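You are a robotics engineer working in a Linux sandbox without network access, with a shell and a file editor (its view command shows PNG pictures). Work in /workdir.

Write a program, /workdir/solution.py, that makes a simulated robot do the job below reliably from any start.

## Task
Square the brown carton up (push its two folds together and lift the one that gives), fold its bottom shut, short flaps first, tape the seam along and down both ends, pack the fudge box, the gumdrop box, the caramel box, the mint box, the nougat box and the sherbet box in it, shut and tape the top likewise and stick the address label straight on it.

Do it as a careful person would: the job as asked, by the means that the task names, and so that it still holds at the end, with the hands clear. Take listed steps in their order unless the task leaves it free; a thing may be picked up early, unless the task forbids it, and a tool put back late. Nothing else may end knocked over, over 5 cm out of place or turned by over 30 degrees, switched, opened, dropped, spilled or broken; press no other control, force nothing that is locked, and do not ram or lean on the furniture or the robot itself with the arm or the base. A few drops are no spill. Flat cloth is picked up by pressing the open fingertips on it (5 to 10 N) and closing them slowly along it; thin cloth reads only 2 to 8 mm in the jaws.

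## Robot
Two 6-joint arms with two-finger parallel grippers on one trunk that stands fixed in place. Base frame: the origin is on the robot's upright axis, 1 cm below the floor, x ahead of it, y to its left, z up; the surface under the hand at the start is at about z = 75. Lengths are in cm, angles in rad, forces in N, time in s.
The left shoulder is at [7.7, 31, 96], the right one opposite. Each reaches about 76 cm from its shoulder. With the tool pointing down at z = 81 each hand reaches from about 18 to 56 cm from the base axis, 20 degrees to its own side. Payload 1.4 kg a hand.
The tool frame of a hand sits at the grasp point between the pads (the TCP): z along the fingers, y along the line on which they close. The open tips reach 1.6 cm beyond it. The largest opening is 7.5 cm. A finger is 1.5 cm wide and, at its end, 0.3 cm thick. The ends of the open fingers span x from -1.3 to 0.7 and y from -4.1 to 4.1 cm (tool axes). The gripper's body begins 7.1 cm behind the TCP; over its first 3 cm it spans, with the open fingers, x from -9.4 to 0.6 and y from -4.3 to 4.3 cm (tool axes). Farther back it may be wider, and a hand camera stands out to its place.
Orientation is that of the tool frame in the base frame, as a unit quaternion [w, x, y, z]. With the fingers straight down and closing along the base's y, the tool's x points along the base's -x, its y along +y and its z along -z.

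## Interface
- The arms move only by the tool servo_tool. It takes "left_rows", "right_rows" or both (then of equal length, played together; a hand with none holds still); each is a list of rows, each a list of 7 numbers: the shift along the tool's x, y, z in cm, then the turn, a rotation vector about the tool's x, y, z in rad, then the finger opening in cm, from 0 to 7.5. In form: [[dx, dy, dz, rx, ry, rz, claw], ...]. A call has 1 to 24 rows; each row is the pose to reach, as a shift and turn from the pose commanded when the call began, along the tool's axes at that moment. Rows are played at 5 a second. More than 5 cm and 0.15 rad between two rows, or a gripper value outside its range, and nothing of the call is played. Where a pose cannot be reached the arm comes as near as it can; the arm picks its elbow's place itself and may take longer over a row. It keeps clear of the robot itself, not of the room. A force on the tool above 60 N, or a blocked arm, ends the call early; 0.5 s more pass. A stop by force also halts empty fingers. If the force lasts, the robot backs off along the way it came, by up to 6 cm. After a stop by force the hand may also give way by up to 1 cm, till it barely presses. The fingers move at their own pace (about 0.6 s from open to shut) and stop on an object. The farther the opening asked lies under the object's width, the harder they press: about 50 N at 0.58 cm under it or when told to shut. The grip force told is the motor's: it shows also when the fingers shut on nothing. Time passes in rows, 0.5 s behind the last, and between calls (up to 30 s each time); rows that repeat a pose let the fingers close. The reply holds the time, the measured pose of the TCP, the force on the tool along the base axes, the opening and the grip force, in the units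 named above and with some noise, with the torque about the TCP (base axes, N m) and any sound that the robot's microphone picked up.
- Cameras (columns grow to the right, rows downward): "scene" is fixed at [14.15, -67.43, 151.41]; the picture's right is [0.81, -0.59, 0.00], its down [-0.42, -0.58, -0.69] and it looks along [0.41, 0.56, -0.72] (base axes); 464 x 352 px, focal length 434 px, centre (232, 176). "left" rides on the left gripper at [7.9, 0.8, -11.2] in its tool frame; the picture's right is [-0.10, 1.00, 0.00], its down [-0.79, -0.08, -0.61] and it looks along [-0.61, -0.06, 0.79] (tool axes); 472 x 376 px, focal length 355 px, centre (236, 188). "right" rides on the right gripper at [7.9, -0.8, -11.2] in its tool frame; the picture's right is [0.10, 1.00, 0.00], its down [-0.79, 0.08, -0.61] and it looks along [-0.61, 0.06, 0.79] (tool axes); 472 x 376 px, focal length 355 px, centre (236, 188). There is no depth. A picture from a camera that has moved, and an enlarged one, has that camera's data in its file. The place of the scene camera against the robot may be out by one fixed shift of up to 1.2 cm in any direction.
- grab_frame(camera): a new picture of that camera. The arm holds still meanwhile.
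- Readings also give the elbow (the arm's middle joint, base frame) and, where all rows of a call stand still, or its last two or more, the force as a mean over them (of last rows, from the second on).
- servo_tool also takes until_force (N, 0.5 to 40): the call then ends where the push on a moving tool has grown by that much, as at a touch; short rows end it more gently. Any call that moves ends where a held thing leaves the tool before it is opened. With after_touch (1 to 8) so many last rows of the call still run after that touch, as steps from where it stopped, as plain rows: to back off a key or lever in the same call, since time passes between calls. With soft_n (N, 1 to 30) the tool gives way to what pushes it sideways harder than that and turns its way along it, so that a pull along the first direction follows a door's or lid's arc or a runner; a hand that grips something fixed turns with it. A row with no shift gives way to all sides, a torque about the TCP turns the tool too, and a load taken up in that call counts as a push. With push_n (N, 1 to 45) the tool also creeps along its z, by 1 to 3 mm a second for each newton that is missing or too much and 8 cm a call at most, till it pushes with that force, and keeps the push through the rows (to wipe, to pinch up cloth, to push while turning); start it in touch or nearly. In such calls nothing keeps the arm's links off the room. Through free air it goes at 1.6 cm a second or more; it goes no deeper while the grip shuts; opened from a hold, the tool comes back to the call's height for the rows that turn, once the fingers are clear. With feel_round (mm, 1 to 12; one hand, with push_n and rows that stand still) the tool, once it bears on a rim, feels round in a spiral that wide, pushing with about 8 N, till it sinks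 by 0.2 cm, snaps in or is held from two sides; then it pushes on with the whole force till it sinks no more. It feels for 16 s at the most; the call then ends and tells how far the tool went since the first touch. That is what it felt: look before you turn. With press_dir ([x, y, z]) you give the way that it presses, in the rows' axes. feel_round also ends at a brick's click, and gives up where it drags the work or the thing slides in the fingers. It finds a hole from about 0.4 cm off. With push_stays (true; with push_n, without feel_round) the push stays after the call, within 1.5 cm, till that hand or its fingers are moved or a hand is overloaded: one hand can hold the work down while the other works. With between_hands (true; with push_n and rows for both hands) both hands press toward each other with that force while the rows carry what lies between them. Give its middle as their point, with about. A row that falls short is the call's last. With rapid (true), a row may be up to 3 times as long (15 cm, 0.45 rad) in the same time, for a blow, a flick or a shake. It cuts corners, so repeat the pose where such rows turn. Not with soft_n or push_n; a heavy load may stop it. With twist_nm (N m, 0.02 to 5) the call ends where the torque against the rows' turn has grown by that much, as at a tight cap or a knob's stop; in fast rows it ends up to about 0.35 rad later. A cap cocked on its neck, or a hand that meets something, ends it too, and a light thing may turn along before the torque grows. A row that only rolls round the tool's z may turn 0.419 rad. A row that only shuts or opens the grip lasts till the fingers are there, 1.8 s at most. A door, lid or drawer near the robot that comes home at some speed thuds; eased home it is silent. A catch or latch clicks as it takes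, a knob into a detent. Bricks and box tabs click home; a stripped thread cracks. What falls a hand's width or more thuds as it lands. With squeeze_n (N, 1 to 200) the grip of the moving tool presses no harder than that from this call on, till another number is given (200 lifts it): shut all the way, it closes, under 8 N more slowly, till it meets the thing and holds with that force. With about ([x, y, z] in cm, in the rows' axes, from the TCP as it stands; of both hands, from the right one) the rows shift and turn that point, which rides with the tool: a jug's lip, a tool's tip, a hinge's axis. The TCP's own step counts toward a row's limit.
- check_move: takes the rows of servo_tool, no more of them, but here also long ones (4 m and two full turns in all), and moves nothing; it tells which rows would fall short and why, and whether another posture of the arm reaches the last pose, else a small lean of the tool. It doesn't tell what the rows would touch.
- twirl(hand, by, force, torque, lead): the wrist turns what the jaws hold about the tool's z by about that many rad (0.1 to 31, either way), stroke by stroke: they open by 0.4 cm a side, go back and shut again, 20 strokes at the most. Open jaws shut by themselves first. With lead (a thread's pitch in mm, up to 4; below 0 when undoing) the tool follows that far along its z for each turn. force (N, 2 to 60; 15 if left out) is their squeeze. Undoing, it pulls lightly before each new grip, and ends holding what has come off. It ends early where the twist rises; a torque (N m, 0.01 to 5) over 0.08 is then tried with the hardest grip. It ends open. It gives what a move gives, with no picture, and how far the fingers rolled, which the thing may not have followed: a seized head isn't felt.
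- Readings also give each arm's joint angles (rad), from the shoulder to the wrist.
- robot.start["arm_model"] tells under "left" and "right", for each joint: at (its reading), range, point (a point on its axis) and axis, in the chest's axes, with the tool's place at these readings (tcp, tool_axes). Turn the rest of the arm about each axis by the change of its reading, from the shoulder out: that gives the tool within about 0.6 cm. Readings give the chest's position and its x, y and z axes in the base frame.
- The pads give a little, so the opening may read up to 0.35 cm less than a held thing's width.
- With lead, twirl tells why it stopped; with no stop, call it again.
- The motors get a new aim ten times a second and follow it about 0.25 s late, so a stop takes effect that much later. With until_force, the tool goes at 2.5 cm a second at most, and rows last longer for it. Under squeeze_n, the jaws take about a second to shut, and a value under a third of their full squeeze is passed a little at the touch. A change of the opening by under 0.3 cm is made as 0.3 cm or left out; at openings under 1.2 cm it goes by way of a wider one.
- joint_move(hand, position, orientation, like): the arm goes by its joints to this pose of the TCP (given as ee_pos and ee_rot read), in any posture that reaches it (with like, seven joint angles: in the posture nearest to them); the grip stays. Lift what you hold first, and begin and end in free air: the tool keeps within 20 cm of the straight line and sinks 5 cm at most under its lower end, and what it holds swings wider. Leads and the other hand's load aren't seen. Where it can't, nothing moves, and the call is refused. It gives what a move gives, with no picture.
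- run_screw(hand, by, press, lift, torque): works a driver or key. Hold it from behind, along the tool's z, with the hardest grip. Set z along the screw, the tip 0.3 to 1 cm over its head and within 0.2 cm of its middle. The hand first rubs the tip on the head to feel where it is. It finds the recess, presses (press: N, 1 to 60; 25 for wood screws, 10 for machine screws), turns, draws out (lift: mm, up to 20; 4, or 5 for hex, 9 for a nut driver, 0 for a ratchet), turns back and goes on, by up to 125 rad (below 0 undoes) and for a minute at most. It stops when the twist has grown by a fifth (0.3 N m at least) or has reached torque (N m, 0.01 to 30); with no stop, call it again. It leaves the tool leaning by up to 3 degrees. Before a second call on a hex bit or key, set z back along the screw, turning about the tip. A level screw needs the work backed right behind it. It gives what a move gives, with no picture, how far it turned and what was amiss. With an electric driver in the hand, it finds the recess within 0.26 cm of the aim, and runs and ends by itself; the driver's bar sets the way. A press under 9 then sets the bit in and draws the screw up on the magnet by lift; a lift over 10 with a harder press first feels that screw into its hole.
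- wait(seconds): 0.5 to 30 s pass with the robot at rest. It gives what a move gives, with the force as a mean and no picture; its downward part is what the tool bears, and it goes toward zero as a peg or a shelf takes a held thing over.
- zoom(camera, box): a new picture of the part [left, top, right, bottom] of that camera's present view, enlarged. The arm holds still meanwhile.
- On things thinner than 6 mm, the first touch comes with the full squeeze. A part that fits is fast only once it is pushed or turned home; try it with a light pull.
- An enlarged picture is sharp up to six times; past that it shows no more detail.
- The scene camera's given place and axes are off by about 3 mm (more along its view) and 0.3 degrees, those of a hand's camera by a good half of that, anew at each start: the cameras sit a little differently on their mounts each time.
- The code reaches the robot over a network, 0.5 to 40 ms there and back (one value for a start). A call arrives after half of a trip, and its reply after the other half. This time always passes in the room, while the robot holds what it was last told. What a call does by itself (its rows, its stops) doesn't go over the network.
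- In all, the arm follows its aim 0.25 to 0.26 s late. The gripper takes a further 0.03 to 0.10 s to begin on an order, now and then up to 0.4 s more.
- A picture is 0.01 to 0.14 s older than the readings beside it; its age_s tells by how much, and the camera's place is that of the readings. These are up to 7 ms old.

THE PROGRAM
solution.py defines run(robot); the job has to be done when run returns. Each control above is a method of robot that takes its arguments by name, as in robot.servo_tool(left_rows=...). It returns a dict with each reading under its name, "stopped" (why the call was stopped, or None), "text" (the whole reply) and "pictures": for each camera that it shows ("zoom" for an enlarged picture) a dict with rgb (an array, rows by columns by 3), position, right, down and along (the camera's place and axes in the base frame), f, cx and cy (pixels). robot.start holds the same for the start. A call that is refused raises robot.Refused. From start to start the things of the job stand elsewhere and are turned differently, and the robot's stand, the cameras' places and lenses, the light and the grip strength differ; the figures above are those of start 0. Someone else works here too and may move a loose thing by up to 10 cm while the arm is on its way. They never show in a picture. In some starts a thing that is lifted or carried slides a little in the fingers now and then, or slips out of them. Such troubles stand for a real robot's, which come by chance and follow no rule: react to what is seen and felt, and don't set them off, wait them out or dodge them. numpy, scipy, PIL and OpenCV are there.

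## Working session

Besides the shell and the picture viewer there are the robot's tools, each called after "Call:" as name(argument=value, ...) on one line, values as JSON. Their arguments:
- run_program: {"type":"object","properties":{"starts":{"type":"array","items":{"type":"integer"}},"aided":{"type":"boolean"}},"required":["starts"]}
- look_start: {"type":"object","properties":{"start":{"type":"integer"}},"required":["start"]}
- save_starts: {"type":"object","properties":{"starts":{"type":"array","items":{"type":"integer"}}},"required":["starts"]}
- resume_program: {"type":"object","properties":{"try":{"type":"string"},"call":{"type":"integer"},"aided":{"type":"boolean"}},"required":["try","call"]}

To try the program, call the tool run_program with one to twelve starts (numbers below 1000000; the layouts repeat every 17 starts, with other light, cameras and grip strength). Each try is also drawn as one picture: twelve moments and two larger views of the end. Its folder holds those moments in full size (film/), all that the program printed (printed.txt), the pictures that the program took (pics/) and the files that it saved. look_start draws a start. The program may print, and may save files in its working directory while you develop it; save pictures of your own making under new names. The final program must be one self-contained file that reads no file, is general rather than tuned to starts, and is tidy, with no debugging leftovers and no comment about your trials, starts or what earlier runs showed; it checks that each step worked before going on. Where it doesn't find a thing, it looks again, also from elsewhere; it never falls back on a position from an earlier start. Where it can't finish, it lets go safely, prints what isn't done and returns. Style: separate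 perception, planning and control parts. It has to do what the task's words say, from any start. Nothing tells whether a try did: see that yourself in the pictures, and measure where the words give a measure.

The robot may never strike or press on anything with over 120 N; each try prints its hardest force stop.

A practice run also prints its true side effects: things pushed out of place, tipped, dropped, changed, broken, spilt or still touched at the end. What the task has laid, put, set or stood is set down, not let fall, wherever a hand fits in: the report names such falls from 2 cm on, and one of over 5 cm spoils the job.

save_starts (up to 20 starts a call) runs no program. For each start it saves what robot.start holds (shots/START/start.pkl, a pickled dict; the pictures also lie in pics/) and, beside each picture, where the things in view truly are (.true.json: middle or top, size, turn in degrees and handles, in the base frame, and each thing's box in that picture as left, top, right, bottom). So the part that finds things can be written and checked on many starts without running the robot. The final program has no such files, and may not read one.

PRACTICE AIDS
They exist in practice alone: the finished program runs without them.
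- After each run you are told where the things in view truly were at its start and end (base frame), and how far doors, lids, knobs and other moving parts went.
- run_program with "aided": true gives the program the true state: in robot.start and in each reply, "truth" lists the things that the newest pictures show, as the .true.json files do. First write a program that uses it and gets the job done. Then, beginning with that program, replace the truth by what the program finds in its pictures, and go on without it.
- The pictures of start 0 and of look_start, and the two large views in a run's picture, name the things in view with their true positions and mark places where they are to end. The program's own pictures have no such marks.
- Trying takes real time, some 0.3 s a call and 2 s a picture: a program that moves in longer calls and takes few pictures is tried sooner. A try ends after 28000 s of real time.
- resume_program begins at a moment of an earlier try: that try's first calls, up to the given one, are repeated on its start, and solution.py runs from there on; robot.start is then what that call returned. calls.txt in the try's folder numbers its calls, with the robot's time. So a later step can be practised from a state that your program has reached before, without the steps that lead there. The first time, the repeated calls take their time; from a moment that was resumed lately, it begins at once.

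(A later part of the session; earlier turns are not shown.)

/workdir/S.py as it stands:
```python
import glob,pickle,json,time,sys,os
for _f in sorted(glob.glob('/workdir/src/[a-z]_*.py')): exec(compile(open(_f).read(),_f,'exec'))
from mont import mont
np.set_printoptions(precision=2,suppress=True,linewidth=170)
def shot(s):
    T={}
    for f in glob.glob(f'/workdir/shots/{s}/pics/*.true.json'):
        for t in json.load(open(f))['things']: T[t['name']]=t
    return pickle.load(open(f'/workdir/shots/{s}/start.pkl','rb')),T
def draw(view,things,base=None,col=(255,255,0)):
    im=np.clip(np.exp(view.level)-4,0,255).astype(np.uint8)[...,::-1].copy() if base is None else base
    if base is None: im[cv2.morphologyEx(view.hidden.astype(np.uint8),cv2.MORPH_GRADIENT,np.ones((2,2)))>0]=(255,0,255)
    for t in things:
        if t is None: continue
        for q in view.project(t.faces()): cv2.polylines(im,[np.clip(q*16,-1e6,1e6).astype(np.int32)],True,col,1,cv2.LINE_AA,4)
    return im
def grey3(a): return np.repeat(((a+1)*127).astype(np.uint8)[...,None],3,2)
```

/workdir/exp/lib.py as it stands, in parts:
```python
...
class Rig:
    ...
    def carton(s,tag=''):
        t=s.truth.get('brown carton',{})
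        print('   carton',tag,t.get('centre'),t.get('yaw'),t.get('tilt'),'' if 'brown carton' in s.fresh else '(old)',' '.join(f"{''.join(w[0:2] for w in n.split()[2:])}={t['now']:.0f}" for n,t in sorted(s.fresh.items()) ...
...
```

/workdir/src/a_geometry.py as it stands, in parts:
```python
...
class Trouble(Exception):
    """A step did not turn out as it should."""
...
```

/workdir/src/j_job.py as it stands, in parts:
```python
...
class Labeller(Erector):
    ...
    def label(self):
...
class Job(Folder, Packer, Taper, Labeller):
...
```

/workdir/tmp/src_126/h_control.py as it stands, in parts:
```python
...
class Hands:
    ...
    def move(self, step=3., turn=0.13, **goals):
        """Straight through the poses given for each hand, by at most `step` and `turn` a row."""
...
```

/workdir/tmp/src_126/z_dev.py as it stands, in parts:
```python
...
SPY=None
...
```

```bash
cd /workdir && grep -v "let_go\|draw_back\|sync" runs/128_start229/log.txt | tail -36 | cut -c1-200
```

```text
   894 . shift_standing:10 | l tip 0.1 11.9 15.0 lag -0.0 -0.0 0.1 F -3 -1 1 g0.0/33 | r tip -0.2 -12.1 15.1 lag 0.1 0.1 0.0 F 0 1 0 g0.0/35
  901 see(42.6,-6.9,-38) c88 N90 R90 F90 L90 | T(42.5,-6.9,-39) t0 c88 bb90 fb90 lb98 rb96
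   905 . take_between_tips:11 | l tip -12.9 -4.1 11.8 lag -0.0 0.1 0.2 F -3 0 0 g0.0/38 | r tip 12.8 -4.0 11.8 lag 0.1 0.0 0.2 F 4 0 -1 g0.0/39
   906 . roll_over:8/0 | l tip -12.4 -4.1 12.8 lag 5.4 0.5 7.6 F -15 0 -0 g0.0/39 | r tip 12.2 -4.1 11.6 lag -5.7 -0.2 1.6 F 15 0 -0 g0.0/39
   907    = T(42.5,-6.5,-36) t0 c88 fb90 lb98 rb96
         12.8 11.6 z13.7 inK [-12.2   4.    0.9] [12.4  4.7  2.1]
   908 . roll_over:9/0 | l tip -12.3 -1.5 16.9 lag 4.8 1.3 7.0 F -13 -0 -2 g0.0/38 | r tip 12.2 -1.4 16.1 lag -5.7 0.0 1.4 F 13 -0 -2 g0.0/38
   909    = T(44.2,-4.3,-36) t14 c88 fb90 lb98 rb96
         16.9 16.1 z16.0 inK [-12.2   4.    0.6] [12.3  5.   0.4]
   910 . roll_over:9/1 | l tip -18.5 -4.2 15.9 lag 5.0 -0.1 6.8 F -10 3 -1 g0.0/38 | r tip 4.4 -13.5 16.3 lag -5.0 0.0 1.0 F 13 -4 -0 g0.0/38
   911    = T(35.5,-6.9,-58) t14 c88 fb90 lb98 rb96
         15.9 16.3 z15.4 inK [-12.2   4.1   0.5] [12.5  5.3  0.4]
   912 . roll_over:9/2 | l tip -16.4 0.8 18.6 lag 3.5 0.6 4.1 F -13 4 -2 g0.0/38 | r tip 6.4 -8.4 19.6 lag -5.3 0.1 0.8 F 9 -6 1 g0.0/39
   913    = T(39.9,-4.5,-58) t39 c88 fb90 lb98 rb96
         18.6 19.6 z16.2 inK [-12.3   4.4   0.5] [12.3  5.8  0.3]
   914 . roll_over:9/3 | l tip -14.5 5.8 18.6 lag 2.4 0.2 2.5 F -12 1 -1 g0.0/38 | r tip 8.3 -3.5 19.3 lag -5.8 0.2 1.0 F 9 -6 0 g0.0/38
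   915    = T(41.2,-3.7,-60) t86 c88 fb90 lb97 rb96
         18.6 19.3 z13.3 inK [-12.4   4.6   0.1] [12.2  6.7  0.1]
   916 . roll_over:9/4 | l tip -12.7 10.6 17.6 lag 1.9 -0.4 2.2 F -14 -0 -2 g0.0/39 | r tip 10.1 1.4 18.6 lag -6.4 0.4 0.8 F 11 -6 0 g0.0/39
   917    = T(45.1,-1.4,-61) t87 c88 fb90 lb97 rb96
         17.6 18.6 z12.3 inK [-12.4   4.6   0.2] [12.1  6.8  0.1]
   918 . roll_over:9/5 | l tip -10.8 14.6 15.5 lag 1.9 -0.6 2.1 F -13 2 0 g0.0/38 | r tip 11.8 5.4 16.0 lag -7.0 0.8 0.9 F 9 -8 1 g0.0/38
   919    = T(49.2,0.7,-62) t90 c88 fb90 lb97 rb96
         15.5 16.0 z9.4 inK [-12.4   5.6   0.2] [12.   7.  -0.2]
   920 . roll_over:9/6 | l tip -9.1 18.0 13.5 lag 1.9 -0.8 0.7 F -13 -1 2 g0.0/39 | r tip 13.6 9.0 12.8 lag -8.0 0.9 0.4 F 9 -8 2 g0.0/38
   921    = T(52.3,1.9,-62) t90 c88 fb90 lb96 rb96
         13.5 12.8 z8.9 inK [-12.4   4.6  -0.2] [12.   3.9 -1. ]
   922 . roll_over:11/0 | l tip -13.1 4.3 11.9 lag 0.2 0.3 0.3 F -0 -4 0 g0.0/38 | r tip 13.1 4.7 12.4 lag -0.2 -0.1 -0.2 F -1 -1 0 g0.0/39
   923    = T(52.3,2.0,-61) t90 c88 lb96 rb95
         11.9 12.4 z8.9 inK [-13.    3.   -0.2] [13.2  3.5 -1.2]
   924 . roll_over:11/1 | l tip -15.3 4.4 11.9 lag 0.0 0.2 0.3 F 1 2 -1 g0.0/38 | r tip 15.2 4.6 12.1 lag 0.1 0.0 0.1 F -3 -3 0 g0.0/39
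   925    = T(52.3,2.0,-61) t90 c88 lb96 rb95
         11.9 12.1 z8.9 inK [-15.2   3.   -0.2] [15.3  3.2 -1.1]
  932 see(48.6,0.1,-62) c88  | T(52.3,2.0,-61) t90 c88 lb96
   tape [nan nan nan  0. -0. -0. -0. -0.  0.  0. -0.  0. nan nan nan]
#8 lay the carton @937 4s
```

```bash
cd /workdir && grep -v "let_go\|draw_back\|sync" runs/126_start225/log.txt | grep -B12 -A14 "Trying" | cut -c1-190 | head -60;  grep -v "let_go\|draw_back\|sync" runs/126_start228/log.txt | grep -B10 -A16 "does not go down" | cut -c1-190 | head -50
```

```text
   890 . lower:4 | l tip -7.2 29.6 4.7 lag 0.2 0.1 0.0 F -0 -1 0 g7.5/0
   891 . lower:4 | l tip -7.2 29.5 4.2 lag 0.4 0.3 0.2 F -2 -1 0 g7.5/0
   892 . lower:4 | l tip -6.7 29.8 1.0 lag 0.1 0.1 -0.0 F 1 1 2 g7.5/0
   912 . take_box:11 | l tip -7.7 29.2 6.0 lag 0.7 0.5 0.8 F -1 -0 -2 g4.5/3
   913 gripped [(4.49, 3.2), (7.5, 0.1)]
   915 . pack_box:16 | l tip 6.8 3.4 6.2 lag 1.0 0.0 0.9 F 1 -0 -1 g4.5/3
   916 . pack_box:19 | l tip 7.9 3.5 5.3 lag 0.8 -0.2 0.5 F -1 1 2 g4.5/3
   918 . pack_box:26 | l tip 4.4 1.6 22.4 lag -0.1 0.1 -0.0 F 1 -0 -2 g5.5/0
  922 see(43.3,4.3,-30) c89 L-19 | T(43.1,4.2,-32) t0 c88 ft-2 lt-15
   922 in: f[ 6.6  3.8 -2.7]0/0 g[-1.9 -3.4 -3.1]1/4 c[ 8.  -3.5 -2.8]1/0 m[-1.9  3.3 -3.4]2/4 n[7.2 3.7 0.5]0/0
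#15 pack the nouga @922 2s
   927 sherbet (55.9,24.0,69) [7.7 5.1 3.2] (array([ 0.4, -0.1, -0. ]), -2, [5.0, 7.5, 3.1])
Trying again: a goal is out of the left arm's reach
   936 sherbet (55.9,23.8,72) [7.6 5.  3.1] (array([ 0.4, -0.3, -0. ]), 1, [5.0, 7.5, 3.1])
   940 . lower:4 | l tip 0.9 23.3 5.0 lag 0.3 0.0 0.4 F 2 2 -0 g7.5/0
   941 . lower:4 | l tip 1.3 23.5 5.2 lag 0.1 -0.1 -0.1 F -7 -4 -1 g7.5/0
   942 . lower:4 | l tip 0.9 23.2 3.6 lag 0.4 0.1 0.4 F 5 2 -0 g7.5/0
   943 . lower:4 | l tip 1.3 23.4 1.1 lag 0.2 -0.0 -0.1 F -3 -2 2 g7.5/0
   959 . take_box:11 | l tip 0.9 23.3 6.1 lag 0.2 0.0 0.5 F 2 2 -3 g5.0/2
   960 gripped [(4.96, 2.6), (7.5, 0.1)]
   962 . pack_box:16 | l tip 6.4 -3.0 6.5 lag 0.8 -0.2 0.6 F -3 -0 -1 g5.0/2
   963 . pack_box:19 | l tip 7.3 -3.3 5.1 lag 0.7 -0.0 0.5 F 0 0 1 g5.0/3
   965 . pack_box:26 | l tip -0.1 -1.8 22.0 lag 0.1 0.1 0.1 F -0 1 -2 g6.0/0
  969 see(43.4,4.3,-30) c89 L-19 | T(43.1,4.2,-32) t0 c88 ft-2 lt-15
   969 in: f[ 6.6  3.8 -2.7]0/0 g[-1.9 -3.4 -3.1]1/4 c[ 8.  -3.5 -2.8]1/0 m[-1.9  3.3 -3.4]2/4 n[7.1 3.8 0.5]0/0 s[ 7.5 -3.   0.4]1/0
#16 pack the sherb @969 3s
   974 . take_between_tips:11 | l tip -0.1 9.0 6.6 lag 0.1 -0.1 0.2 F 1 0 -1 g0.0/42 | r tip -0.1 -9.3 6.3 lag 0.1 0.5 0.5 F -2 -4 1 g0.0/39
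   740 . lower:4 | l tip -28.2 8.5 4.2 lag 0.2 0.3 0.1 F 1 -1 0 g7.5/0
   741 . lower:4 | l tip -28.0 8.6 3.8 lag 0.1 0.2 0.1 F -0 1 1 g7.5/0
   742 . lower:4 | l tip -28.1 8.6 0.3 lag 0.1 0.2 -0.0 F 0 -1 1 g7.5/0
   758 . take_box:11 | l tip -28.3 8.5 6.0 lag 0.2 0.1 0.2 F -0 1 -4 g5.2/3
   759 gripped [(5.17, 4.0), (7.5, 0.1)]
   762 . pack_box:16 | l tip -0.2 -3.2 5.5 lag 0.2 0.0 -0.0 F -0 0 2 g5.2/3
   763 . pack_box:19 | l tip 0.6 -3.5 4.7 lag -0.5 0.4 -3.0 F -3 -1 11 g5.4/7
   764 . pack_box:22 | l tip -0.5 -1.6 20.9 lag 0.4 -0.0 1.0 F 4 0 -1 g5.4/7
   [767] stopped in row 2 (left hand): the held thing left the tool; the commanded pose is now the measured one
   767 . lower:4 | l tip -28.2 8.7 3.7 lag 0.0 0.0 0.0 F 1 -1 1 g4.5/0
Trying again: the gumdrop box does not go down into its place
   781 gumdrop (24.6,29.9,67) [8.2 5.2 2.9] (array([-0.3,  0.6, -0. ]), 0, [5.2, 8.1, 2.9])
   784 . lower:4 | l tip -29.0 10.7 4.9 lag 0.1 0.1 0.1 F 1 1 0 g7.5/0
   785 . lower:4 | l tip -28.8 10.8 4.2 lag 0.1 0.0 0.1 F -0 0 -0 g7.5/0
   786 . lower:4 | l tip -28.8 10.8 3.9 lag 0.1 0.0 0.1 F 1 0 1 g7.5/0
   787 . lower:4 | l tip -28.9 10.7 0.2 lag 0.1 0.1 0.1 F -1 -1 1 g7.5/0
   809 . take_box:11 | l tip -29.1 10.8 6.0 lag 0.3 0.1 0.2 F -1 0 -5 g5.2/4
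   810 gripped [(5.15, 3.8), (7.5, 0.1)]
   813 . pack_box:16 | l tip -0.3 -3.1 4.9 lag 0.2 -0.0 0.6 F 0 0 -2 g5.2/4
   814 . pack_box:19 | l tip -0.0 -3.3 1.5 lag 0.2 0.1 0.4 F -0 -0 0 g5.1/3
   816 . pack_box:26 | l tip -0.1 -1.6 21.7 lag -0.0 -0.0 0.2 F 2 0 -1 g6.1/0
  820 see(43.9,6.7,-32) c89 L-21 | T(43.5,6.9,-33) t0 c88 lt-16
   820 in: f[ 7.5  3.2 -2.8]0/0 g[-1.  -3.1 -3.2]1/3
#12 pack the gumdr @820 4s
   825 caramel (35.1,39.5,18) [7.8 5.2 3.4] (array([-0.2,  0.2, -0. ]), 0, [5.2, 7.8, 3.3])
   828 . lower:4 | l tip -23.9 24.3 5.4 lag 0.0 0.0 0.2 F -1 -1 -1 g7.5/0
   829 . lower:4 | l tip -23.9 24.3 5.0 lag 0.1 0.1 0.1 F 0 1 2 g7.5/0
```

```bash
cd /workdir && export PYTHONPATH=$PYTHONPATH:.:tmp OMP_NUM_THREADS=1 OPENBLAS_NUM_THREADS=1 && ./show take_flap && cat > tmp/x7.py <<'EOF'
_tf=Job.take_flap
def _take(s,hand,tools):
    r=_tf(s,hand,tools)
    if SPY is not None and s.place.carton.other_end_shut and s.hands.holding_down['right'] and not s.dev.get('forced') and int(abs(s.place.label.x)*1000)%3==0:
        s.dev['forced']=1; s.hands.move(**{hand:r[:1]}); raise Trouble('FORCED')
    return r
Job.take_flap=_take
EOF
echo '{}' > dev.json; ./build tmp/x7.py; timeout 250 python dry.py 11 8 2>&1 | tail -6
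```

```text
# j_job.py
    def take_flap(self, hand, tools):
        """Begin a planned pinch; gives the poses that remain."""
        hands = self.hands
        self.give_way(OTHER[hand], tools)
        hands.grip(**{hand: PINCH_GAP})
        hands.travel(hand, tools[0], self.room())
        hands.move(**{hand: tools[1]}, step=1.5)
        hands.pinch(hand)
        return tools[2:]
11 (41,-6,-41) 19s real
8 (42,-6,-40) 19s real
```

Call:
run_program(starts=[229,232,233,234,235,236,237,238,239,240,241,242], aided=true)

```text
start 229: the program ran to its end; ended at 2668 s after 1566 calls; force stops 0; side effects: none; picture: runs/129_start229/film.png
truly, at the start (base frame, cm): fudge box middle [23.4, 3.3, 76.7], turned 134.0 degrees; brown carton inside top [33.3, -17.4, 83.7], turned -105.0 degrees; gumdrop box middle [29.7, 22.9, 76.4], turned -74.0 degrees; caramel box middle [46.5, 6.9, 76.6], turned 166.0 degrees; mint box middle [59.2, -0.8, 76.0], turned 99.0 degrees; nougat box middle [60.5, -10.2, 76.4], turned -6.0 degrees; sherbet box middle [32.9, 12.5, 76.5], turned 89.0 degrees; address label middle [58.2, -50.6, 82.4], turned -132.0 degrees; brown carton left wall middle [38.5, -15.1, 75.7], turned to 2.0 degrees (shut 90.0, open 0.0); brown carton front bottom flap middle [28.5, -16.1, 75.0], turned to 0.0 degrees (shut 90.0, open 0.0); brown carton left bottom flap middle [29.8, -12.8, 75.7], turned to 0.0 degrees (shut 90.0, open 0.0); brown carton back wall middle [33.1, -34.9, 76.0], turned to 178.0 degrees (shut 90.0, open 0.0); brown carton back bottom flap middle [24.1, -32.5, 76.0], turned to 0.0 degrees (shut 90.0, open 0.0); brown carton left top flap middle [47.2, -17.5, 75.7], turned to 0.0 degrees (shut 90.0, open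 0.0); brown carton front top flap middle [46.6, -21.0, 75.0], turned to 0.0 degrees (shut 90.0, open 0.0); brown carton back top flap middle [42.2, -37.4, 76.0], turned to 0.0 degrees (shut 90.0, open 0.0)
truly, at the end (base frame, cm): brown carton middle [49.4, 0.4, 80.1], turned -37.0 degrees; address label middle [42.1, -9.8, 85.3], turned -126.0 degrees
truly, parts that move: brown carton left wall turns from 90 (shut) to 0 (open) degrees: 2 at the start, 2 to 90.6 on the way, 90.6 at the end; brown carton front bottom flap turns from 90 (shut) to 0 (open) degrees: 0 at the start, 0 to 90.2 on the way, 90 at the end; brown carton left bottom flap turns from 90 (shut) to 0 (open) degrees: 0 at the start, 0 to 91.9 on the way, 89.7 at the end; brown carton back wall turns from 90 (shut) to 0 (open) degrees: 178 at the start, 89.4 to 178 on the way, 89.4 at the end; brown carton back bottom flap turns from 90 (shut) to 0 (open) degrees: 0 at the start, 0 to 90.2 on the way, 90 at the end; brown carton left top flap turns from 90 (shut) to 0 (open) degrees: 0 at the start, -16.7 to 135.1 on the way, 90 at the end; brown carton front top flap turns from 90 (shut) to 0 (open) degrees: 0 at the start, -4.9 to 90.3 on the way, 89.6 at the end; brown carton back top flap turns from 90 (shut) to 0 (open) degrees: 0 at the start, 0 to 90.3 on the way, 90.3 at the end
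164 Trying again: a move was cut short (stopped in row 10 (left hand): the held thing left the tool; the commanded pose is now the measured one)
405 Trying again: a finger has come down on the nougat box
1357 Trying again: the tape gun does not hang as it should
END  T(44.2,-6.7,-37) t0 c91 bt90 ft90 lt90 label [ 0.4 -3.8  5.2] 0.9 [85.3, 85.4] gun (array([ 2. , -0.6,  0. ]), 2.0)

start 232: the program ran to its end; ended at 2269 s after 1270 calls; force stops 0; side effects: none; picture: runs/129_start232/film.png
truly, at the start (base frame, cm): brown carton middle [30.4, -11.6, 74.4], turned -94.0 degrees; fudge box middle [28.5, 24.2, 75.8], turned 90.0 degrees; brown carton inside top [25.9, -11.3, 83.1], turned -94.0 degrees; gumdrop box middle [47.1, 22.3, 75.6], turned -13.0 degrees; caramel box middle [51.7, -19.5, 75.7], turned 85.0 degrees; mint box middle [56.7, 6.0, 75.3], turned -159.0 degrees; sherbet box middle [56.7, -3.8, 75.6], turned -142.0 degrees; address label middle [45.9, -48.3, 81.7], turned -94.0 degrees; brown carton back wall middle [29.2, -28.6, 75.4], turned to 178.0 degrees (shut 90.0, open 0.0); brown carton back top flap middle [38.6, -29.2, 75.4], turned to 0.0 degrees (shut 90.0, open 0.0); brown carton back bottom flap middle [19.9, -27.9, 75.4], turned to 0.0 degrees (shut 90.0, open 0.0); brown carton front top flap middle [39.7, -12.3, 74.4], turned to 0.0 degrees (shut 90.0, open 0.0); brown carton left wall middle [30.6, -8.1, 75.1], turned to 2.0 degrees (shut 90.0, open 0.0); brown carton left top flap middle [39.6, -8.7, 75.1], turned to 0.0 degrees (shut 90.0, open 0.0); brown carton front bottom flap middle [21.0, -11.0, 74.4], turned to 0.0 degrees (shut 90.0, open 0.0); brown carton left bottom flap middle [21.6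, -7.5, 75.1], turned to 0.0 degrees (shut 90.0, open 0.0)
truly, at the end (base frame, cm): brown carton middle [47.7, 0.4, 79.5], turned -42.0 degrees; address label middle [39.5, -9.6, 84.7], turned 48.0 degrees
truly, parts that move: brown carton back wall turns from 90 (shut) to 0 (open) degrees: 178 at the start, 45 to 178 on the way, 91.1 at the end; brown carton back top flap turns from 90 (shut) to 0 (open) degrees: 0 at the start, -0.5 to 90.3 on the way, 90.3 at the end; brown carton back bottom flap turns from 90 (shut) to 0 (open) degrees: 0 at the start, -23.9 to 90.4 on the way, 90 at the end; brown carton front top flap turns from 90 (shut) to 0 (open) degrees: 0 at the start, -15.9 to 90.4 on the way, 89.7 at the end; brown carton left wall turns from 90 (shut) to 0 (open) degrees: 2 at the start, 2 to 107.8 on the way, 88.9 at the end; brown carton left top flap turns from 90 (shut) to 0 (open) degrees: 0 at the start, -32.6 to 154.2 on the way, 92.4 at the end; brown carton front bottom flap turns from 90 (shut) to 0 (open) degrees: 0 at the start, -21.4 to 90.5 on the way, 90 at the end; brown carton left bottom flap turns from 90 (shut) to 0 (open) degrees: 0 at the start, -0.9 to 161.6 on the way, 89.7 at the end
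END  T(41.6,-6.2,-41) t0 c89 bt90 ft90 lt92 rt90 label [ 0.4 -4.3  5.3] 0.0 [84.7, 84.7] gun (array([ 1.6, -0.2,  0. ]), 2.0)

start 233: the program ran to its end; ended at 2458 s after 1431 calls; force stops 1, the hardest at 60 N; side effects: none; picture: runs/129_start233/film.png
truly, at the start (base frame, cm): fudge box middle [34.0, 10.4, 75.9], turned 105.0 degrees; brown carton inside top [29.7, -14.2, 83.1], turned -96.0 degrees; gumdrop box middle [49.0, 21.6, 75.6], turned -122.0 degrees; caramel box middle [59.3, -8.4, 75.8], turned -159.0 degrees; mint box middle [60.1, 9.9, 75.3], turned -52.0 degrees; nougat box middle [27.5, 20.9, 75.6], turned 156.0 degrees; sherbet box middle [51.2, 4.9, 75.7], turned 179.0 degrees; address label middle [48.0, -51.9, 81.7], turned -96.0 degrees; brown carton back wall middle [32.2, -31.5, 75.4], turned to 178.0 degrees (shut 90.0, open 0.0); brown carton back bottom flap middle [22.9, -30.5, 75.4], turned to 0.0 degrees (shut 90.0, open 0.0); brown carton left wall middle [34.5, -11.2, 75.1], turned to 2.0 degrees (shut 90.0, open 0.0); brown carton front bottom flap middle [24.8, -13.6, 74.4], turned to 0.0 degrees (shut 90.0, open 0.0); brown carton back top flap middle [41.5, -32.6, 75.4], turned to 0.0 degrees (shut 90.0, open 0.0); brown carton left bottom flap middle [25.6, -10.2, 75.1], turned to 0.0 degrees (shut 90.0, open 0.0); brown carton front top flap middle [43.5, -15.7, 74.4], turned to 0.0 degrees (shut 90.0, open 0.0); brown carton left top flap middle [43.5, -12.2, 75.1], turned to 0.0 degrees (shut 90.0, open 0.0)
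truly, at the end (base frame, cm): brown carton middle [49.4, 0.3, 79.4], turned -38.0 degrees; address label middle [41.6, -9.7, 84.7], turned 54.0 degrees
truly, parts that move: brown carton back wall turns from 90 (shut) to 0 (open) degrees: 178 at the start, 45 to 178 on the way, 91.3 at the end; brown carton back bottom flap turns from 90 (shut) to 0 (open) degrees: 0 at the start, -23.7 to 90.4 on the way, 90 at the end; brown carton left wall turns from 90 (shut) to 0 (open) degrees: 2 at the start, 2 to 108.5 on the way, 88.7 at the end; brown carton front bottom flap turns from 90 (shut) to 0 (open) degrees: 0 at the start, -3.5 to 90.4 on the way, 90 at the end; brown carton back top flap turns from 90 (shut) to 0 (open) degrees: 0 at the start, -0.1 to 90.3 on the way, 90.1 at the end; brown carton left bottom flap turns from 90 (shut) to 0 (open) degrees: 0 at the start, -0.9 to 159.9 on the way, 89.7 at the end; brown carton front top flap turns from 90 (shut) to 0 (open) degrees: 0 at the start, -23.3 to 90.3 on the way, 89.6 at the end; brown carton left top flap turns from 90 (shut) to 0 (open) degrees: 0 at the start, -34.5 to 152.6 on the way, 91.1 at the end
164 Trying again: a move was cut short (stopped in row 8 (left hand): the held thing left the tool; the commanded pose is now the measured one)
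221 Trying again: a move was cut short (stopped in row 3 (left hand): the held thing left the tool; the commanded pose is now the measured one)
1177 Trying again: a move was cut short (stopped in row 1 (right hand): the force on the tool passed its limit at 60 N (the readings are from after the stop); the commanded pose is now the measured one)
1185 Trying again: the tape gun does not hang as it should
END  T(45.1,-6.3,-38) t0 c89 bt90 ft90 lt91 label [-0.2 -4.   5.3] 1.7 [84.7, 84.7] gun (array([0.1, 0.5, 0. ]), 2.0)

start 234: the program ran to its end; ended at 2169 s after 1216 calls; force stops 0; side effects: none; picture: runs/129_start234/film.png
truly, at the start (base frame, cm): brown carton middle [40.6, -4.5, 73.3], turned -95.0 degrees; fudge box middle [58.2, 24.9, 74.7], turned 73.0 degrees; brown carton inside top [36.2, -4.1, 81.9], turned -95.0 degrees; gumdrop box middle [30.4, 27.7, 74.4], turned 48.0 degrees; caramel box middle [35.7, 16.3, 74.6], turned -63.0 degrees; mint box middle [46.1, 28.1, 74.2], turned 93.0 degrees; nougat box middle [65.1, 12.2, 74.4], turned 136.0 degrees; sherbet box middle [58.8, -7.6, 74.5], turned -169.0 degrees; address label middle [55.5, -41.4, 80.6], turned -95.0 degrees; brown carton front bottom flap middle [31.3, -3.7, 73.3], turned to 0.0 degrees (shut 90.0, open 0.0); brown carton back bottom flap middle [29.8, -20.6, 74.2], turned to 0.0 degrees (shut 90.0, open 0.0); brown carton left bottom flap middle [32.0, -0.2, 74.0], turned to 0.0 degrees (shut 90.0, open 0.0); brown carton back wall middle [39.2, -21.4, 74.2], turned to 178.0 degrees (shut 90.0, open 0.0); brown carton left wall middle [40.9, -1.0, 74.0], turned to 2.0 degrees (shut 90.0, open 0.0); brown carton front top flap middle [50.0, -5.3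, 73.3], turned to 0.0 degrees (shut 90.0, open 0.0); brown carton back top flap middle [48.5, -22.2, 74.2], turned to 0.0 degrees (shut 90.0, open 0.0)
truly, at the end (base frame, cm): brown carton middle [52.5, 0.4, 78.3], turned -39.0 degrees; address label middle [44.9, -9.5, 83.6], turned 52.0 degrees
truly, parts that move: brown carton front bottom flap turns from 90 (shut) to 0 (open) degrees: 0 at the start, -3 to 90.4 on the way, 90 at the end; brown carton back bottom flap turns from 90 (shut) to 0 (open) degrees: 0 at the start, -24.7 to 90.5 on the way, 90 at the end; brown carton left bottom flap turns from 90 (shut) to 0 (open) degrees: 0 at the start, -0.1 to 158.6 on the way, 89.7 at the end; brown carton back wall turns from 90 (shut) to 0 (open) degrees: 178 at the start, 45 to 178 on the way, 91.5 at the end; brown carton left wall turns from 90 (shut) to 0 (open) degrees: 2 at the start, 2 to 132.6 on the way, 88.5 at the end; brown carton front top flap turns from 90 (shut) to 0 (open) degrees: 0 at the start, -23.7 to 90.3 on the way, 89.8 at the end; brown carton back top flap turns from 90 (shut) to 0 (open) degrees: 0 at the start, 0 to 90.3 on the way, 90.2 at the end; brown carton left top flap turns from 90 (shut) to 0 (open) degrees: 0 at the start, -34.1 to 153.3 on the way, 91.7 at the end
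END  T(47.2,-6.4,-39) t0 c88 bt90 ft90 lt92 rt90 label [ 0.2 -3.8  5.3] 1.5 [83.5, 83.7] gun (array([0.8, 0.1, 0. ]), -1.0)

start 235: the program ran to its end; ended at 2286 s after 1236 calls; force stops 0; side effects: none; picture: runs/129_start235/film.png
truly, at the start (base frame, cm): brown carton middle [48.8, -2.9, 74.6], turned -87.0 degrees; fudge box middle [53.2, 22.4, 76.0], turned -127.0 degrees; brown carton inside top [44.4, -3.1, 83.3], turned -87.0 degrees; gumdrop box middle [42.6, 36.7, 75.8], turned -137.0 degrees; caramel box middle [61.4, 36.7, 76.0], turned -79.0 degrees; mint box middle [39.3, 25.2, 75.5], turned -94.0 degrees; nougat box middle [67.9, 14.8, 75.8], turned -3.0 degrees; sherbet box middle [72.3, 2.1, 75.9], turned -174.0 degrees; address label middle [68.4, -37.6, 82.0], turned -87.0 degrees; brown carton front bottom flap middle [39.4, -3.3, 74.6], turned to 0.0 degrees (shut 90.0, open 0.0); brown carton left bottom flap middle [39.7, 0.2, 75.3], turned to 0.0 degrees (shut 90.0, open 0.0); brown carton back bottom flap middle [40.2, -20.3, 75.6], turned to 0.0 degrees (shut 90.0, open 0.0); brown carton left wall middle [48.7, 0.6, 75.3], turned to 2.0 degrees (shut 90.0, open 0.0); brown carton back wall middle [49.6, -19.9, 75.6], turned to 178.0 degrees (shut 90.0, open 0.0); brown carton left top flap middle [57.6, 1.0, 75.3], turned to 0.0 degrees (shut 90.0, open 0.0); brown carton front top flap middle [58.2, -2.5, 74.6], turned to 0.0 degrees (shut 90.0, open 0.0)
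truly, at the end (base frame, cm): brown carton middle [53.5, -2.7, 79.7], turned -39.0 degrees; address label middle [45.8, -12.7, 84.9], turned 52.0 degrees
truly, parts that move: brown carton front bottom flap turns from 90 (shut) to 0 (open) degrees: 0 at the start, -4 to 90.5 on the way, 90 at the end; brown carton left bottom flap turns from 90 (shut) to 0 (open) degrees: 0 at the start, -0.4 to 157.9 on the way, 89.7 at the end; brown carton back bottom flap turns from 90 (shut) to 0 (open) degrees: 0 at the start, -21.5 to 90.5 on the way, 90 at the end; brown carton left wall turns from 90 (shut) to 0 (open) degrees: 2 at the start, 2 to 110.1 on the way, 88.8 at the end; brown carton back wall turns from 90 (shut) to 0 (open) degrees: 178 at the start, 45 to 178 on the way, 91.2 at the end; brown carton left top flap turns from 90 (shut) to 0 (open) degrees: 0 at the start, -33 to 163 on the way, 99.2 at the end; brown carton front top flap turns from 90 (shut) to 0 (open) degrees: 0 at the start, -14.9 to 90.5 on the way, 89.6 at the end; brown carton right wall turns from 90 (shut) to 0 (open) degrees: 2 at the start, 2 to 135 on the way, 88.8 at the end
938 Trying again: FORCED
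END  T(48.7,-9.1,-40) t0 c89 bt90 ft90 lt99 label [ 0.2 -4.   5.2] 1.5 [84.9, 85.0] gun (array([0.2, 0.2, 0. ]), 1.0)

start 236: the program ran to its end; ended at 1956 s after 1081 calls; force stops 0; side effects: none; picture: runs/129_start236/film.png
truly, at the start (base frame, cm): brown carton middle [33.2, 3.5, 74.8], turned -82.0 degrees; fudge box middle [32.3, 29.4, 76.3], turned -21.0 degrees; brown carton inside top [28.8, 2.9, 83.4], turned -82.0 degrees; gumdrop box middle [52.6, 30.8, 76.0], turned 96.0 degrees; caramel box middle [68.1, 30.2, 76.2], turned -135.0 degrees; mint box middle [42.2, 23.6, 75.7], turned -89.0 degrees; nougat box middle [39.2, 41.5, 76.0], turned 2.0 degrees; sherbet box middle [62.8, -7.2, 76.1], turned -81.0 degrees; address label middle [59.9, -27.1, 82.1], turned -75.0 degrees; brown carton front bottom flap middle [23.9, 2.2, 74.8], turned to 0.0 degrees (shut 90.0, open 0.0); brown carton left bottom flap middle [23.8, 5.7, 75.4], turned to 0.0 degrees (shut 90.0, open 0.0); brown carton back bottom flap middle [26.3, -14.7, 75.7], turned to 0.0 degrees (shut 90.0, open 0.0); brown carton left wall middle [32.7, 7.0, 75.4], turned to 2.0 degrees (shut 90.0, open 0.0); brown carton back wall middle [35.6, -13.3, 75.7], turned to 178.0 degrees (shut 90.0, open 0.0); brown carton right bottom flap middle [27.2, -18.1, 75.1], turned to -0.0 degrees (shut 90.0, open 0.0); brown carton right wall middle [36.1, -16.8, 75.1], turned to 2.0 degrees (shut 90.0, open 0.0)
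truly, at the end (base frame, cm): brown carton middle [48.2, 3.6, 79.8], turned -38.0 degrees; address label middle [45.8, -0.4, 85.1], turned -127.0 degrees
truly, parts that move: brown carton front bottom flap turns from 90 (shut) to 0 (open) degrees: 0 at the start, -3.5 to 90.4 on the way, 90 at the end; brown carton left bottom flap turns from 90 (shut) to 0 (open) degrees: 0 at the start, -0.1 to 161.9 on the way, 89.7 at the end; brown carton back bottom flap turns from 90 (shut) to 0 (open) degrees: 0 at the start, -22.6 to 90.5 on the way, 90 at the end; brown carton left wall turns from 90 (shut) to 0 (open) degrees: 2 at the start, 2 to 107.9 on the way, 88.8 at the end; brown carton back wall turns from 90 (shut) to 0 (open) degrees: 178 at the start, 45 to 178 on the way, 91.2 at the end; brown carton right bottom flap turns from 90 (shut) to 0 (open) degrees: -0 at the start, -0.3 to 156.9 on the way, 89.7 at the end; brown carton right wall turns from 90 (shut) to 0 (open) degrees: 2 at the start, 2 to 135 on the way, 88.8 at the end; brown carton left top flap turns from 90 (shut) to 0 (open) degrees: 0 at the start, -34.1 to 149.1 on the way, 89.7 at the end
END  T(42.5,-3.3,-38) t0 c89 bt90 ft90 lt90 rt90 label [0.5 4.1 5.3] 1.1 [85.1, 85.1] gun (array([0.2, 0.2, 0. ]), 2.0)

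start 237: the program ran to its end; ended at 2106 s after 1192 calls; force stops 0; side effects: none; picture: runs/129_start237/film.png
truly, at the start (base frame, cm): brown carton middle [40.2, -1.2, 73.9], turned -80.0 degrees; fudge box middle [34.8, 20.0, 75.5], turned -2.0 degrees; brown carton inside top [35.8, -1.9, 82.6], turned -80.0 degrees; gumdrop box middle [50.8, 34.1, 75.2], turned -110.0 degrees; caramel box middle [60.0, 11.3, 75.4], turned -106.0 degrees; mint box middle [45.3, 17.8, 74.9], turned -117.0 degrees; nougat box middle [57.4, 23.6, 75.2], turned -157.0 degrees; sherbet box middle [64.0, -6.2, 75.3], turned 159.0 degrees; address label middle [65.3, -45.4, 81.3], turned -66.0 degrees; brown carton back bottom flap middle [33.9, -19.5, 74.9], turned to 0.0 degrees (shut 90.0, open 0.0); brown carton front bottom flap middle [31.0, -2.8, 73.9], turned to 0.0 degrees (shut 90.0, open 0.0); brown carton back wall middle [43.1, -17.9, 74.9], turned to 178.0 degrees (shut 90.0, open 0.0); brown carton left bottom flap middle [30.8, 0.8, 74.6], turned to 0.0 degrees (shut 90.0, open 0.0); brown carton left wall middle [39.6, 2.3, 74.6], turned to 2.0 degrees (shut 90.0, open 0.0); brown carton back top flap middle [52.4, -16.3, 74.9], turned to 0.0 degrees (shut 90.0, open 0.0); brown carton front top flap middle [49.5, 0.4, 73.9], turned to 0.0 degrees (shut 90.0, open 0.0)
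truly, at the end (base frame, cm): brown carton middle [50.0, 0.2, 79.0], turned -36.0 degrees; address label middle [42.8, -9.7, 84.3], turned 55.0 degrees
truly, parts that move: brown carton back bottom flap turns from 90 (shut) to 0 (open) degrees: 0 at the start, -21.4 to 90.7 on the way, 90 at the end; brown carton front bottom flap turns from 90 (shut) to 0 (open) degrees: 0 at the start, -17.8 to 90.5 on the way, 90 at the end; brown carton back wall turns from 90 (shut) to 0 (open) degrees: 178 at the start, 45 to 178 on the way, 91.2 at the end; brown carton left bottom flap turns from 90 (shut) to 0 (open) degrees: 0 at the start, -1.1 to 160.6 on the way, 89.7 at the end; brown carton left wall turns from 90 (shut) to 0 (open) degrees: 2 at the start, 2 to 108.1 on the way, 88.8 at the end; brown carton back top flap turns from 90 (shut) to 0 (open) degrees: 0 at the start, -18.1 to 90.3 on the way, 90 at the end; brown carton front top flap turns from 90 (shut) to 0 (open) degrees: 0 at the start, -20.3 to 90.4 on the way, 89.9 at the end; brown carton left top flap turns from 90 (shut) to 0 (open) degrees: 0 at the start, -34.1 to 156.4 on the way, 93.9 at the end
END  T(45.8,-6.4,-36) t0 c89 bt90 ft90 lt94 rt90 label [-0.2 -3.6  5.3] 1.0 [84.2, 84.3] gun (array([-0.4,  0.3,  0. ]), 1.0)

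start 238: the program ran to its end; ended at 2273 s after 1209 calls; force stops 0; side effects: none; picture: runs/129_start238/film.png
truly, at the start (base frame, cm): fudge box middle [38.7, 12.8, 76.7], turned -3.0 degrees; brown carton inside top [42.6, -12.9, 83.8], turned -98.0 degrees; gumdrop box middle [43.8, 29.8, 76.4], turned -14.0 degrees; caramel box middle [67.9, 15.6, 76.6], turned -75.0 degrees; mint box middle [53.1, 19.8, 76.1], turned 42.0 degrees; nougat box middle [74.0, -3.4, 76.4], turned -162.0 degrees; sherbet box middle [66.1, 30.1, 76.5], turned 49.0 degrees; address label middle [63.0, -40.9, 82.5], turned -94.0 degrees; brown carton front bottom flap middle [37.8, -12.2, 75.1], turned to 0.0 degrees (shut 90.0, open 0.0); brown carton left bottom flap middle [38.6, -8.8, 75.8], turned to 0.0 degrees (shut 90.0, open 0.0); brown carton back bottom flap middle [35.5, -29.1, 76.1], turned to 0.0 degrees (shut 90.0, open 0.0); brown carton left wall middle [47.5, -10.0, 75.8], turned to 2.0 degrees (shut 90.0, open 0.0); brown carton back wall middle [44.8, -30.3, 76.1], turned to 178.0 degrees (shut 90.0, open 0.0); brown carton left top flap middle [56.4, -11.2, 75.8], turned to 0.0 degrees (shut 90.0, open 0.0); brown carton front top flap middle [56.4, -14.7, 75.1], turned to 0.0 degrees (shut 90.0, open 0.0); brown carton back top flap middle [54.1, -31.6, 76.1], turned to 0.0 degrees (shut 90.0, open 0.0)
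truly, at the end (base frame, cm): brown carton middle [52.3, -2.2, 80.2], turned -36.0 degrees; address label middle [45.2, -11.9, 85.5], turned 55.0 degrees
truly, parts that move: brown carton front bottom flap turns from 90 (shut) to 0 (open) degrees: 0 at the start, -5.1 to 90.5 on the way, 90 at the end; brown carton left bottom flap turns from 90 (shut) to 0 (open) degrees: 0 at the start, -0.3 to 160.8 on the way, 89.7 at the end; brown carton back bottom flap turns from 90 (shut) to 0 (open) degrees: 0 at the start, -20.6 to 90.6 on the way, 90 at the end; brown carton left wall turns from 90 (shut) to 0 (open) degrees: 2 at the start, 2 to 107.5 on the way, 88.7 at the end; brown carton back wall turns from 90 (shut) to 0 (open) degrees: 178 at the start, 45 to 178 on the way, 91.3 at the end; brown carton left top flap turns from 90 (shut) to 0 (open) degrees: 0 at the start, -34.4 to 161.6 on the way, 98.3 at the end; brown carton front top flap turns from 90 (shut) to 0 (open) degrees: 0 at the start, -18.3 to 90.5 on the way, 89.7 at the end; brown carton back top flap turns from 90 (shut) to 0 (open) degrees: 0 at the start, 0 to 90.3 on the way, 90.3 at the end
900 Trying again: FORCED
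END  T(47.8,-8.6,-36) t0 c89 bt90 ft90 lt98 label [-0.2 -3.4  5.3] 1.2 [85.4, 85.5] gun (array([-0.3,  0.2,  0. ]), 0.0)

start 239: the program ran to its end; ended at 2232 s after 1240 calls; force stops 0; side effects: none; picture: runs/129_start239/film.png
truly, at the start (base frame, cm): brown carton middle [46.5, -4.1, 74.3], turned -95.0 degrees; fudge box middle [42.2, 34.6, 75.9], turned 44.0 degrees; brown carton inside top [42.1, -3.7, 83.0], turned -95.0 degrees; gumdrop box middle [64.3, 24.8, 75.6], turned 28.0 degrees; caramel box middle [53.7, 21.0, 75.8], turned -161.0 degrees; mint box middle [40.2, 19.8, 75.3], turned 95.0 degrees; nougat box middle [65.6, -2.1, 75.6], turned 171.0 degrees; sherbet box middle [74.4, 9.6, 75.7], turned -69.0 degrees; brown carton back bottom flap middle [35.7, -20.2, 75.3], turned to 0.0 degrees (shut 90.0, open 0.0); brown carton front bottom flap middle [37.2, -3.3, 74.3], turned to 0.0 degrees (shut 90.0, open 0.0); brown carton left bottom flap middle [37.8, 0.2, 75.0], turned to 0.0 degrees (shut 90.0, open 0.0); brown carton back wall middle [45.0, -21.0, 75.3], turned to 178.0 degrees (shut 90.0, open 0.0); brown carton left wall middle [46.8, -0.6, 75.0], turned to 2.0 degrees (shut 90.0, open 0.0); brown carton back top flap middle [54.4, -21.8, 75.3], turned to 0.0 degrees (shut 90.0, open 0.0); brown carton front top flap middle [55.8, -4.9, 74.3], turned to 0.0 degrees (shut 90.0, open 0.0); brown carton left top flap middle [55.8, -1.4, 75.0], turned to 0.0 degrees (shut 90.0, open 0.0)
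truly, at the end (base frame, cm): brown carton middle [50.4, -0.3, 79.4], turned -38.0 degrees; address label middle [47.5, -4.3, 84.7], turned -128.0 degrees
truly, parts that move: brown carton back bottom flap turns from 90 (shut) to 0 (open) degrees: 0 at the start, -20.7 to 90.6 on the way, 90 at the end; brown carton front bottom flap turns from 90 (shut) to 0 (open) degrees: 0 at the start, -8 to 90.5 on the way, 90 at the end; brown carton left bottom flap turns from 90 (shut) to 0 (open) degrees: 0 at the start, -1.2 to 160.2 on the way, 89.7 at the end; brown carton back wall turns from 90 (shut) to 0 (open) degrees: 178 at the start, 45 to 178 on the way, 91.1 at the end; brown carton left wall turns from 90 (shut) to 0 (open) degrees: 2 at the start, 2 to 108.1 on the way, 88.9 at the end; brown carton back top flap turns from 90 (shut) to 0 (open) degrees: 0 at the start, 0 to 90.3 on the way, 90 at the end; brown carton front top flap turns from 90 (shut) to 0 (open) degrees: 0 at the start, -19.2 to 90.4 on the way, 90 at the end; brown carton left top flap turns from 90 (shut) to 0 (open) degrees: 0 at the start, -34.5 to 156.1 on the way, 93.3 at the end
END  T(45.9,-7.4,-38) t0 c89 bt90 ft90 lt93 label [-0.   3.8  5.3] -0.3 [84.6, 84.7] gun (array([0.7, 0.1, 0. ]), -1.0)

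start 240: the program ran to its end; ended at 2229 s after 1315 calls; force stops 0; side effects: none; picture: runs/129_start240/film.png
truly, at the start (base frame, cm): brown carton middle [34.9, -5.5, 74.8], turned -104.0 degrees; fudge box middle [19.7, 23.2, 76.3], turned -119.0 degrees; brown carton inside top [30.6, -4.4, 83.5], turned -104.0 degrees; gumdrop box middle [36.8, 18.5, 76.0], turned 158.0 degrees; caramel box middle [48.8, 10.9, 76.2], turned -96.0 degrees; mint box middle [46.9, 25.0, 75.7], turned -162.0 degrees; nougat box middle [25.4, 38.9, 76.0], turned -77.0 degrees; sherbet box middle [44.4, 35.3, 76.1], turned 137.0 degrees; address label middle [54.3, -30.1, 82.1], turned -94.0 degrees; brown carton front bottom flap middle [25.8, -3.2, 74.8], turned to 0.0 degrees (shut 90.0, open 0.0); brown carton left bottom flap middle [27.0, 0.1, 75.5], turned to 0.0 degrees (shut 90.0, open 0.0); brown carton back bottom flap middle [21.7, -19.7, 75.8], turned to 0.0 degrees (shut 90.0, open 0.0); brown carton left wall middle [35.8, -2.1, 75.5], turned to 2.0 degrees (shut 90.0, open 0.0); brown carton back wall middle [30.8, -21.9, 75.8], turned to 178.0 degrees (shut 90.0, open 0.0); brown carton right bottom flap middle [21.2, -23.2, 75.1], turned to -0.0 degrees (shut 90.0, open 0.0); brown carton right wall middle [29.9, -25.4, 75.1], turned to 2.0 degrees (shut 90.0, open 0.0)
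truly, at the end (base frame, cm): brown carton middle [48.6, 5.8, 79.8], turned -34.0 degrees; address label middle [46.9, 1.4, 85.1], turned -123.0 degrees
truly, parts that move: brown carton front bottom flap turns from 90 (shut) to 0 (open) degrees: 0 at the start, -3.5 to 90.4 on the way, 90 at the end; brown carton left bottom flap turns from 90 (shut) to 0 (open) degrees: 0 at the start, 0 to 161.1 on the way, 89.7 at the end; brown carton back bottom flap turns from 90 (shut) to 0 (open) degrees: 0 at the start, -23.6 to 90.6 on the way, 90 at the end; brown carton left wall turns from 90 (shut) to 0 (open) degrees: 2 at the start, 2 to 135 on the way, 88.7 at the end; brown carton back wall turns from 90 (shut) to 0 (open) degrees: 178 at the start, 45 to 178 on the way, 91.3 at the end; brown carton right bottom flap turns from 90 (shut) to 0 (open) degrees: -0 at the start, -1.1 to 158.7 on the way, 89.7 at the end; brown carton right wall turns from 90 (shut) to 0 (open) degrees: 2 at the start, 2 to 135 on the way, 88.7 at the end; brown carton left top flap turns from 90 (shut) to 0 (open) degrees: 0 at the start, -33.4 to 161 on the way, 96.5 at the end
END  T(44.5,-1.4,-34) t0 c89 bt90 ft90 lt96 rt90 label [0.9 4.1 5.3] 1.0 [85.1, 85.1] gun (array([ 1.4, -0.7,  0. ]), 1.0)

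start 241: the program ran to its end; ended at 849 s after 484 calls; force stops 0; side effects: none; picture: runs/129_start241/film.png
truly, at the start (base frame, cm): brown carton middle [49.7, 18.0, 75.0], turned -86.0 degrees; fudge box middle [40.7, 34.8, 76.5], turned 86.0 degrees; brown carton inside top [45.2, 17.6, 83.7], turned -86.0 degrees; gumdrop box middle [27.9, 14.9, 76.2], turned -171.0 degrees; caramel box middle [46.1, 46.8, 76.4], turned -153.0 degrees; mint box middle [56.2, 37.7, 75.9], turned 46.0 degrees; nougat box middle [30.0, 36.3, 76.2], turned -84.0 degrees; sherbet box middle [57.1, 48.2, 76.3], turned -173.0 degrees; address label middle [69.7, -22.1, 82.3], turned -104.0 degrees; brown carton back bottom flap middle [41.6, 0.3, 76.0], turned to 0.0 degrees (shut 90.0, open 0.0); brown carton right bottom flap middle [42.2, -3.1, 75.3], turned to -0.0 degrees (shut 90.0, open 0.0); brown carton front bottom flap middle [40.3, 17.3, 75.0], turned to 0.0 degrees (shut 90.0, open 0.0); brown carton left bottom flap middle [40.4, 20.8, 75.7], turned to 0.0 degrees (shut 90.0, open 0.0); brown carton back wall middle [50.9, 1.0, 76.0], turned to 178.0 degrees (shut 90.0, open 0.0); brown carton left wall middle [49.4, 21.5, 75.7], turned to 2.0 degrees (shut 90.0, open 0.0); brown carton back top flap middle [60.3, 1.7, 76.0], turned to 0.0 degrees (shut 90.0, open 0.0)
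truly, at the end (base frame, cm): brown carton middle [33.3, -19.5, 88.5], turned -31.0 degrees; fudge box middle [33.4, 48.2, 76.5], turned 124.0 degrees; brown carton inside top [37.7, -12.0, 92.9], turned -31.0 degrees; gumdrop box middle [35.3, 60.4, 76.2], turned -44.0 degrees; caramel box middle [46.1, 46.8, 76.4], turned -153.0 degrees; mint box middle [56.2, 37.7, 75.9], turned 46.0 degrees; nougat box middle [30.0, 36.3, 76.2], turned -84.0 degrees; sherbet box middle [57.1, 48.2, 76.3], turned -173.0 degrees; address label middle [69.7, -22.1, 82.3], turned -104.0 degrees; brown carton front bottom flap middle [34.8, -17.0, 96.7], turned to 42.4 degrees (shut 90.0, open 0.0); brown carton left bottom flap middle [31.1, -8.3, 92.5], turned to 98.8 degrees (shut 90.0, open 0.0); brown carton back bottom flap middle [41.3, -7.3, 96.9], turned to 39.6 degrees (shut 90.0, open 0.0); brown carton left wall middle [27.5, -6.0, 88.5], turned to 87.7 degrees (shut 90.0, open 0.0); brown carton right bottom flap middle [44.9, -16.1, 92.9], turned to 93.2 degrees (shut 90.0, open 0.0); brown carton back wall middle [42.7, -4.9, 88.5], turned to 92.3 degrees (shut 90.0, open 0.0); brown carton left top flap middle [27.5, -6.0, 79.5], turned to 0.0 degrees (shut 90.0, open 0.0)
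truly, parts that move: brown carton back bottom flap turns from 90 (shut) to 0 (open) degrees: 0 at the start, -24.4 to 77.8 on the way, 39.6 at the end; brown carton right bottom flap turns from 90 (shut) to 0 (open) degrees: -0 at the start, -0 to 155.8 on the way, 93.2 at the end; brown carton front bottom flap turns from 90 (shut) to 0 (open) degrees: 0 at the start, -20.9 to 76.9 on the way, 42.4 at the end; brown carton left bottom flap turns from 90 (shut) to 0 (open) degrees: 0 at the start, -0.3 to 165.9 on the way, 98.8 at the end; brown carton back wall turns from 90 (shut) to 0 (open) degrees: 178 at the start, 45 to 178 on the way, 92.3 at the end; brown carton left wall turns from 90 (shut) to 0 (open) degrees: 2 at the start, 2 to 133.5 on the way, 87.7 at the end; brown carton back top flap turns from 90 (shut) to 0 (open) degrees: 0 at the start, -0.5 to 2 on the way, 0.2 at the end; brown carton left top flap turns from 90 (shut) to 0 (open) degrees: 0 at the start, 0 to 0 on the way, 0 at the end
FAILED fold the long bottom flaps 483 Trouble('it did not work in several tries') until:2481 < shape:2809 < fold_long_flap:3224 < fold_long_bottom_flaps:3259 < run:3738

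start 242: the program ran to its end; ended at 2227 s after 1230 calls; force stops 0; side effects: none; picture: runs/129_start242/film.png
truly, at the start (base frame, cm): brown carton middle [40.3, -9.7, 74.9], turned -92.0 degrees; fudge box middle [31.1, 8.1, 76.5], turned 19.0 degrees; brown carton inside top [35.8, -9.5, 83.5], turned -92.0 degrees; gumdrop box middle [43.0, 9.1, 76.1], turned -100.0 degrees; caramel box middle [63.5, -10.9, 76.4], turned -90.0 degrees; mint box middle [44.9, 27.9, 75.8], turned -153.0 degrees; nougat box middle [60.0, 2.7, 76.1], turned 16.0 degrees; sherbet box middle [55.2, 23.7, 76.3], turned 161.0 degrees; address label middle [56.9, -45.9, 82.2], turned -92.0 degrees; brown carton front bottom flap middle [30.9, -9.3, 74.9], turned to 0.0 degrees (shut 90.0, open 0.0); brown carton left bottom flap middle [31.4, -5.8, 75.6], turned to 0.0 degrees (shut 90.0, open 0.0); brown carton back bottom flap middle [30.2, -26.3, 75.8], turned to 0.0 degrees (shut 90.0, open 0.0); brown carton left wall middle [40.4, -6.2, 75.6], turned to 2.0 degrees (shut 90.0, open 0.0); brown carton back wall middle [39.6, -26.7, 75.8], turned to 178.0 degrees (shut 90.0, open 0.0); brown carton right bottom flap middle [30.5, -29.8, 75.2], turned to -0.0 degrees (shut 90.0, open 0.0); brown carton right wall middle [39.5, -30.2, 75.2], turned to 2.0 degrees (shut 90.0, open 0.0)
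truly, at the end (base frame, cm): brown carton middle [49.8, -1.4, 79.9], turned -41.0 degrees; address label middle [41.8, -11.2, 85.2], turned 51.0 degrees
truly, parts that move: brown carton front bottom flap turns from 90 (shut) to 0 (open) degrees: 0 at the start, -3.7 to 90.6 on the way, 90 at the end; brown carton left bottom flap turns from 90 (shut) to 0 (open) degrees: 0 at the start, -0.7 to 161.3 on the way, 89.7 at the end; brown carton back bottom flap turns from 90 (shut) to 0 (open) degrees: 0 at the start, -21.5 to 90.4 on the way, 90 at the end; brown carton left wall turns from 90 (shut) to 0 (open) degrees: 2 at the start, 2 to 106.4 on the way, 89.1 at the end; brown carton back wall turns from 90 (shut) to 0 (open) degrees: 178 at the start, 45 to 178 on the way, 90.9 at the end; brown carton right bottom flap turns from 90 (shut) to 0 (open) degrees: -0 at the start, -0.1 to 151.8 on the way, 89.7 at the end; brown carton right wall turns from 90 (shut) to 0 (open) degrees: 2 at the start, 2 to 135 on the way, 89.1 at the end; brown carton left top flap turns from 90 (shut) to 0 (open) degrees: 0 at the start, -34.6 to 158.8 on the way, 94.6 at the end
END  T(44.2,-7.5,-41) t0 c89 bt90 ft90 lt95 label [ 0.1 -3.9  5.3] 1.5 [85.1, 85.2] gun (array([ 4.2, -1.5,  0. ]), -3.0)
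```

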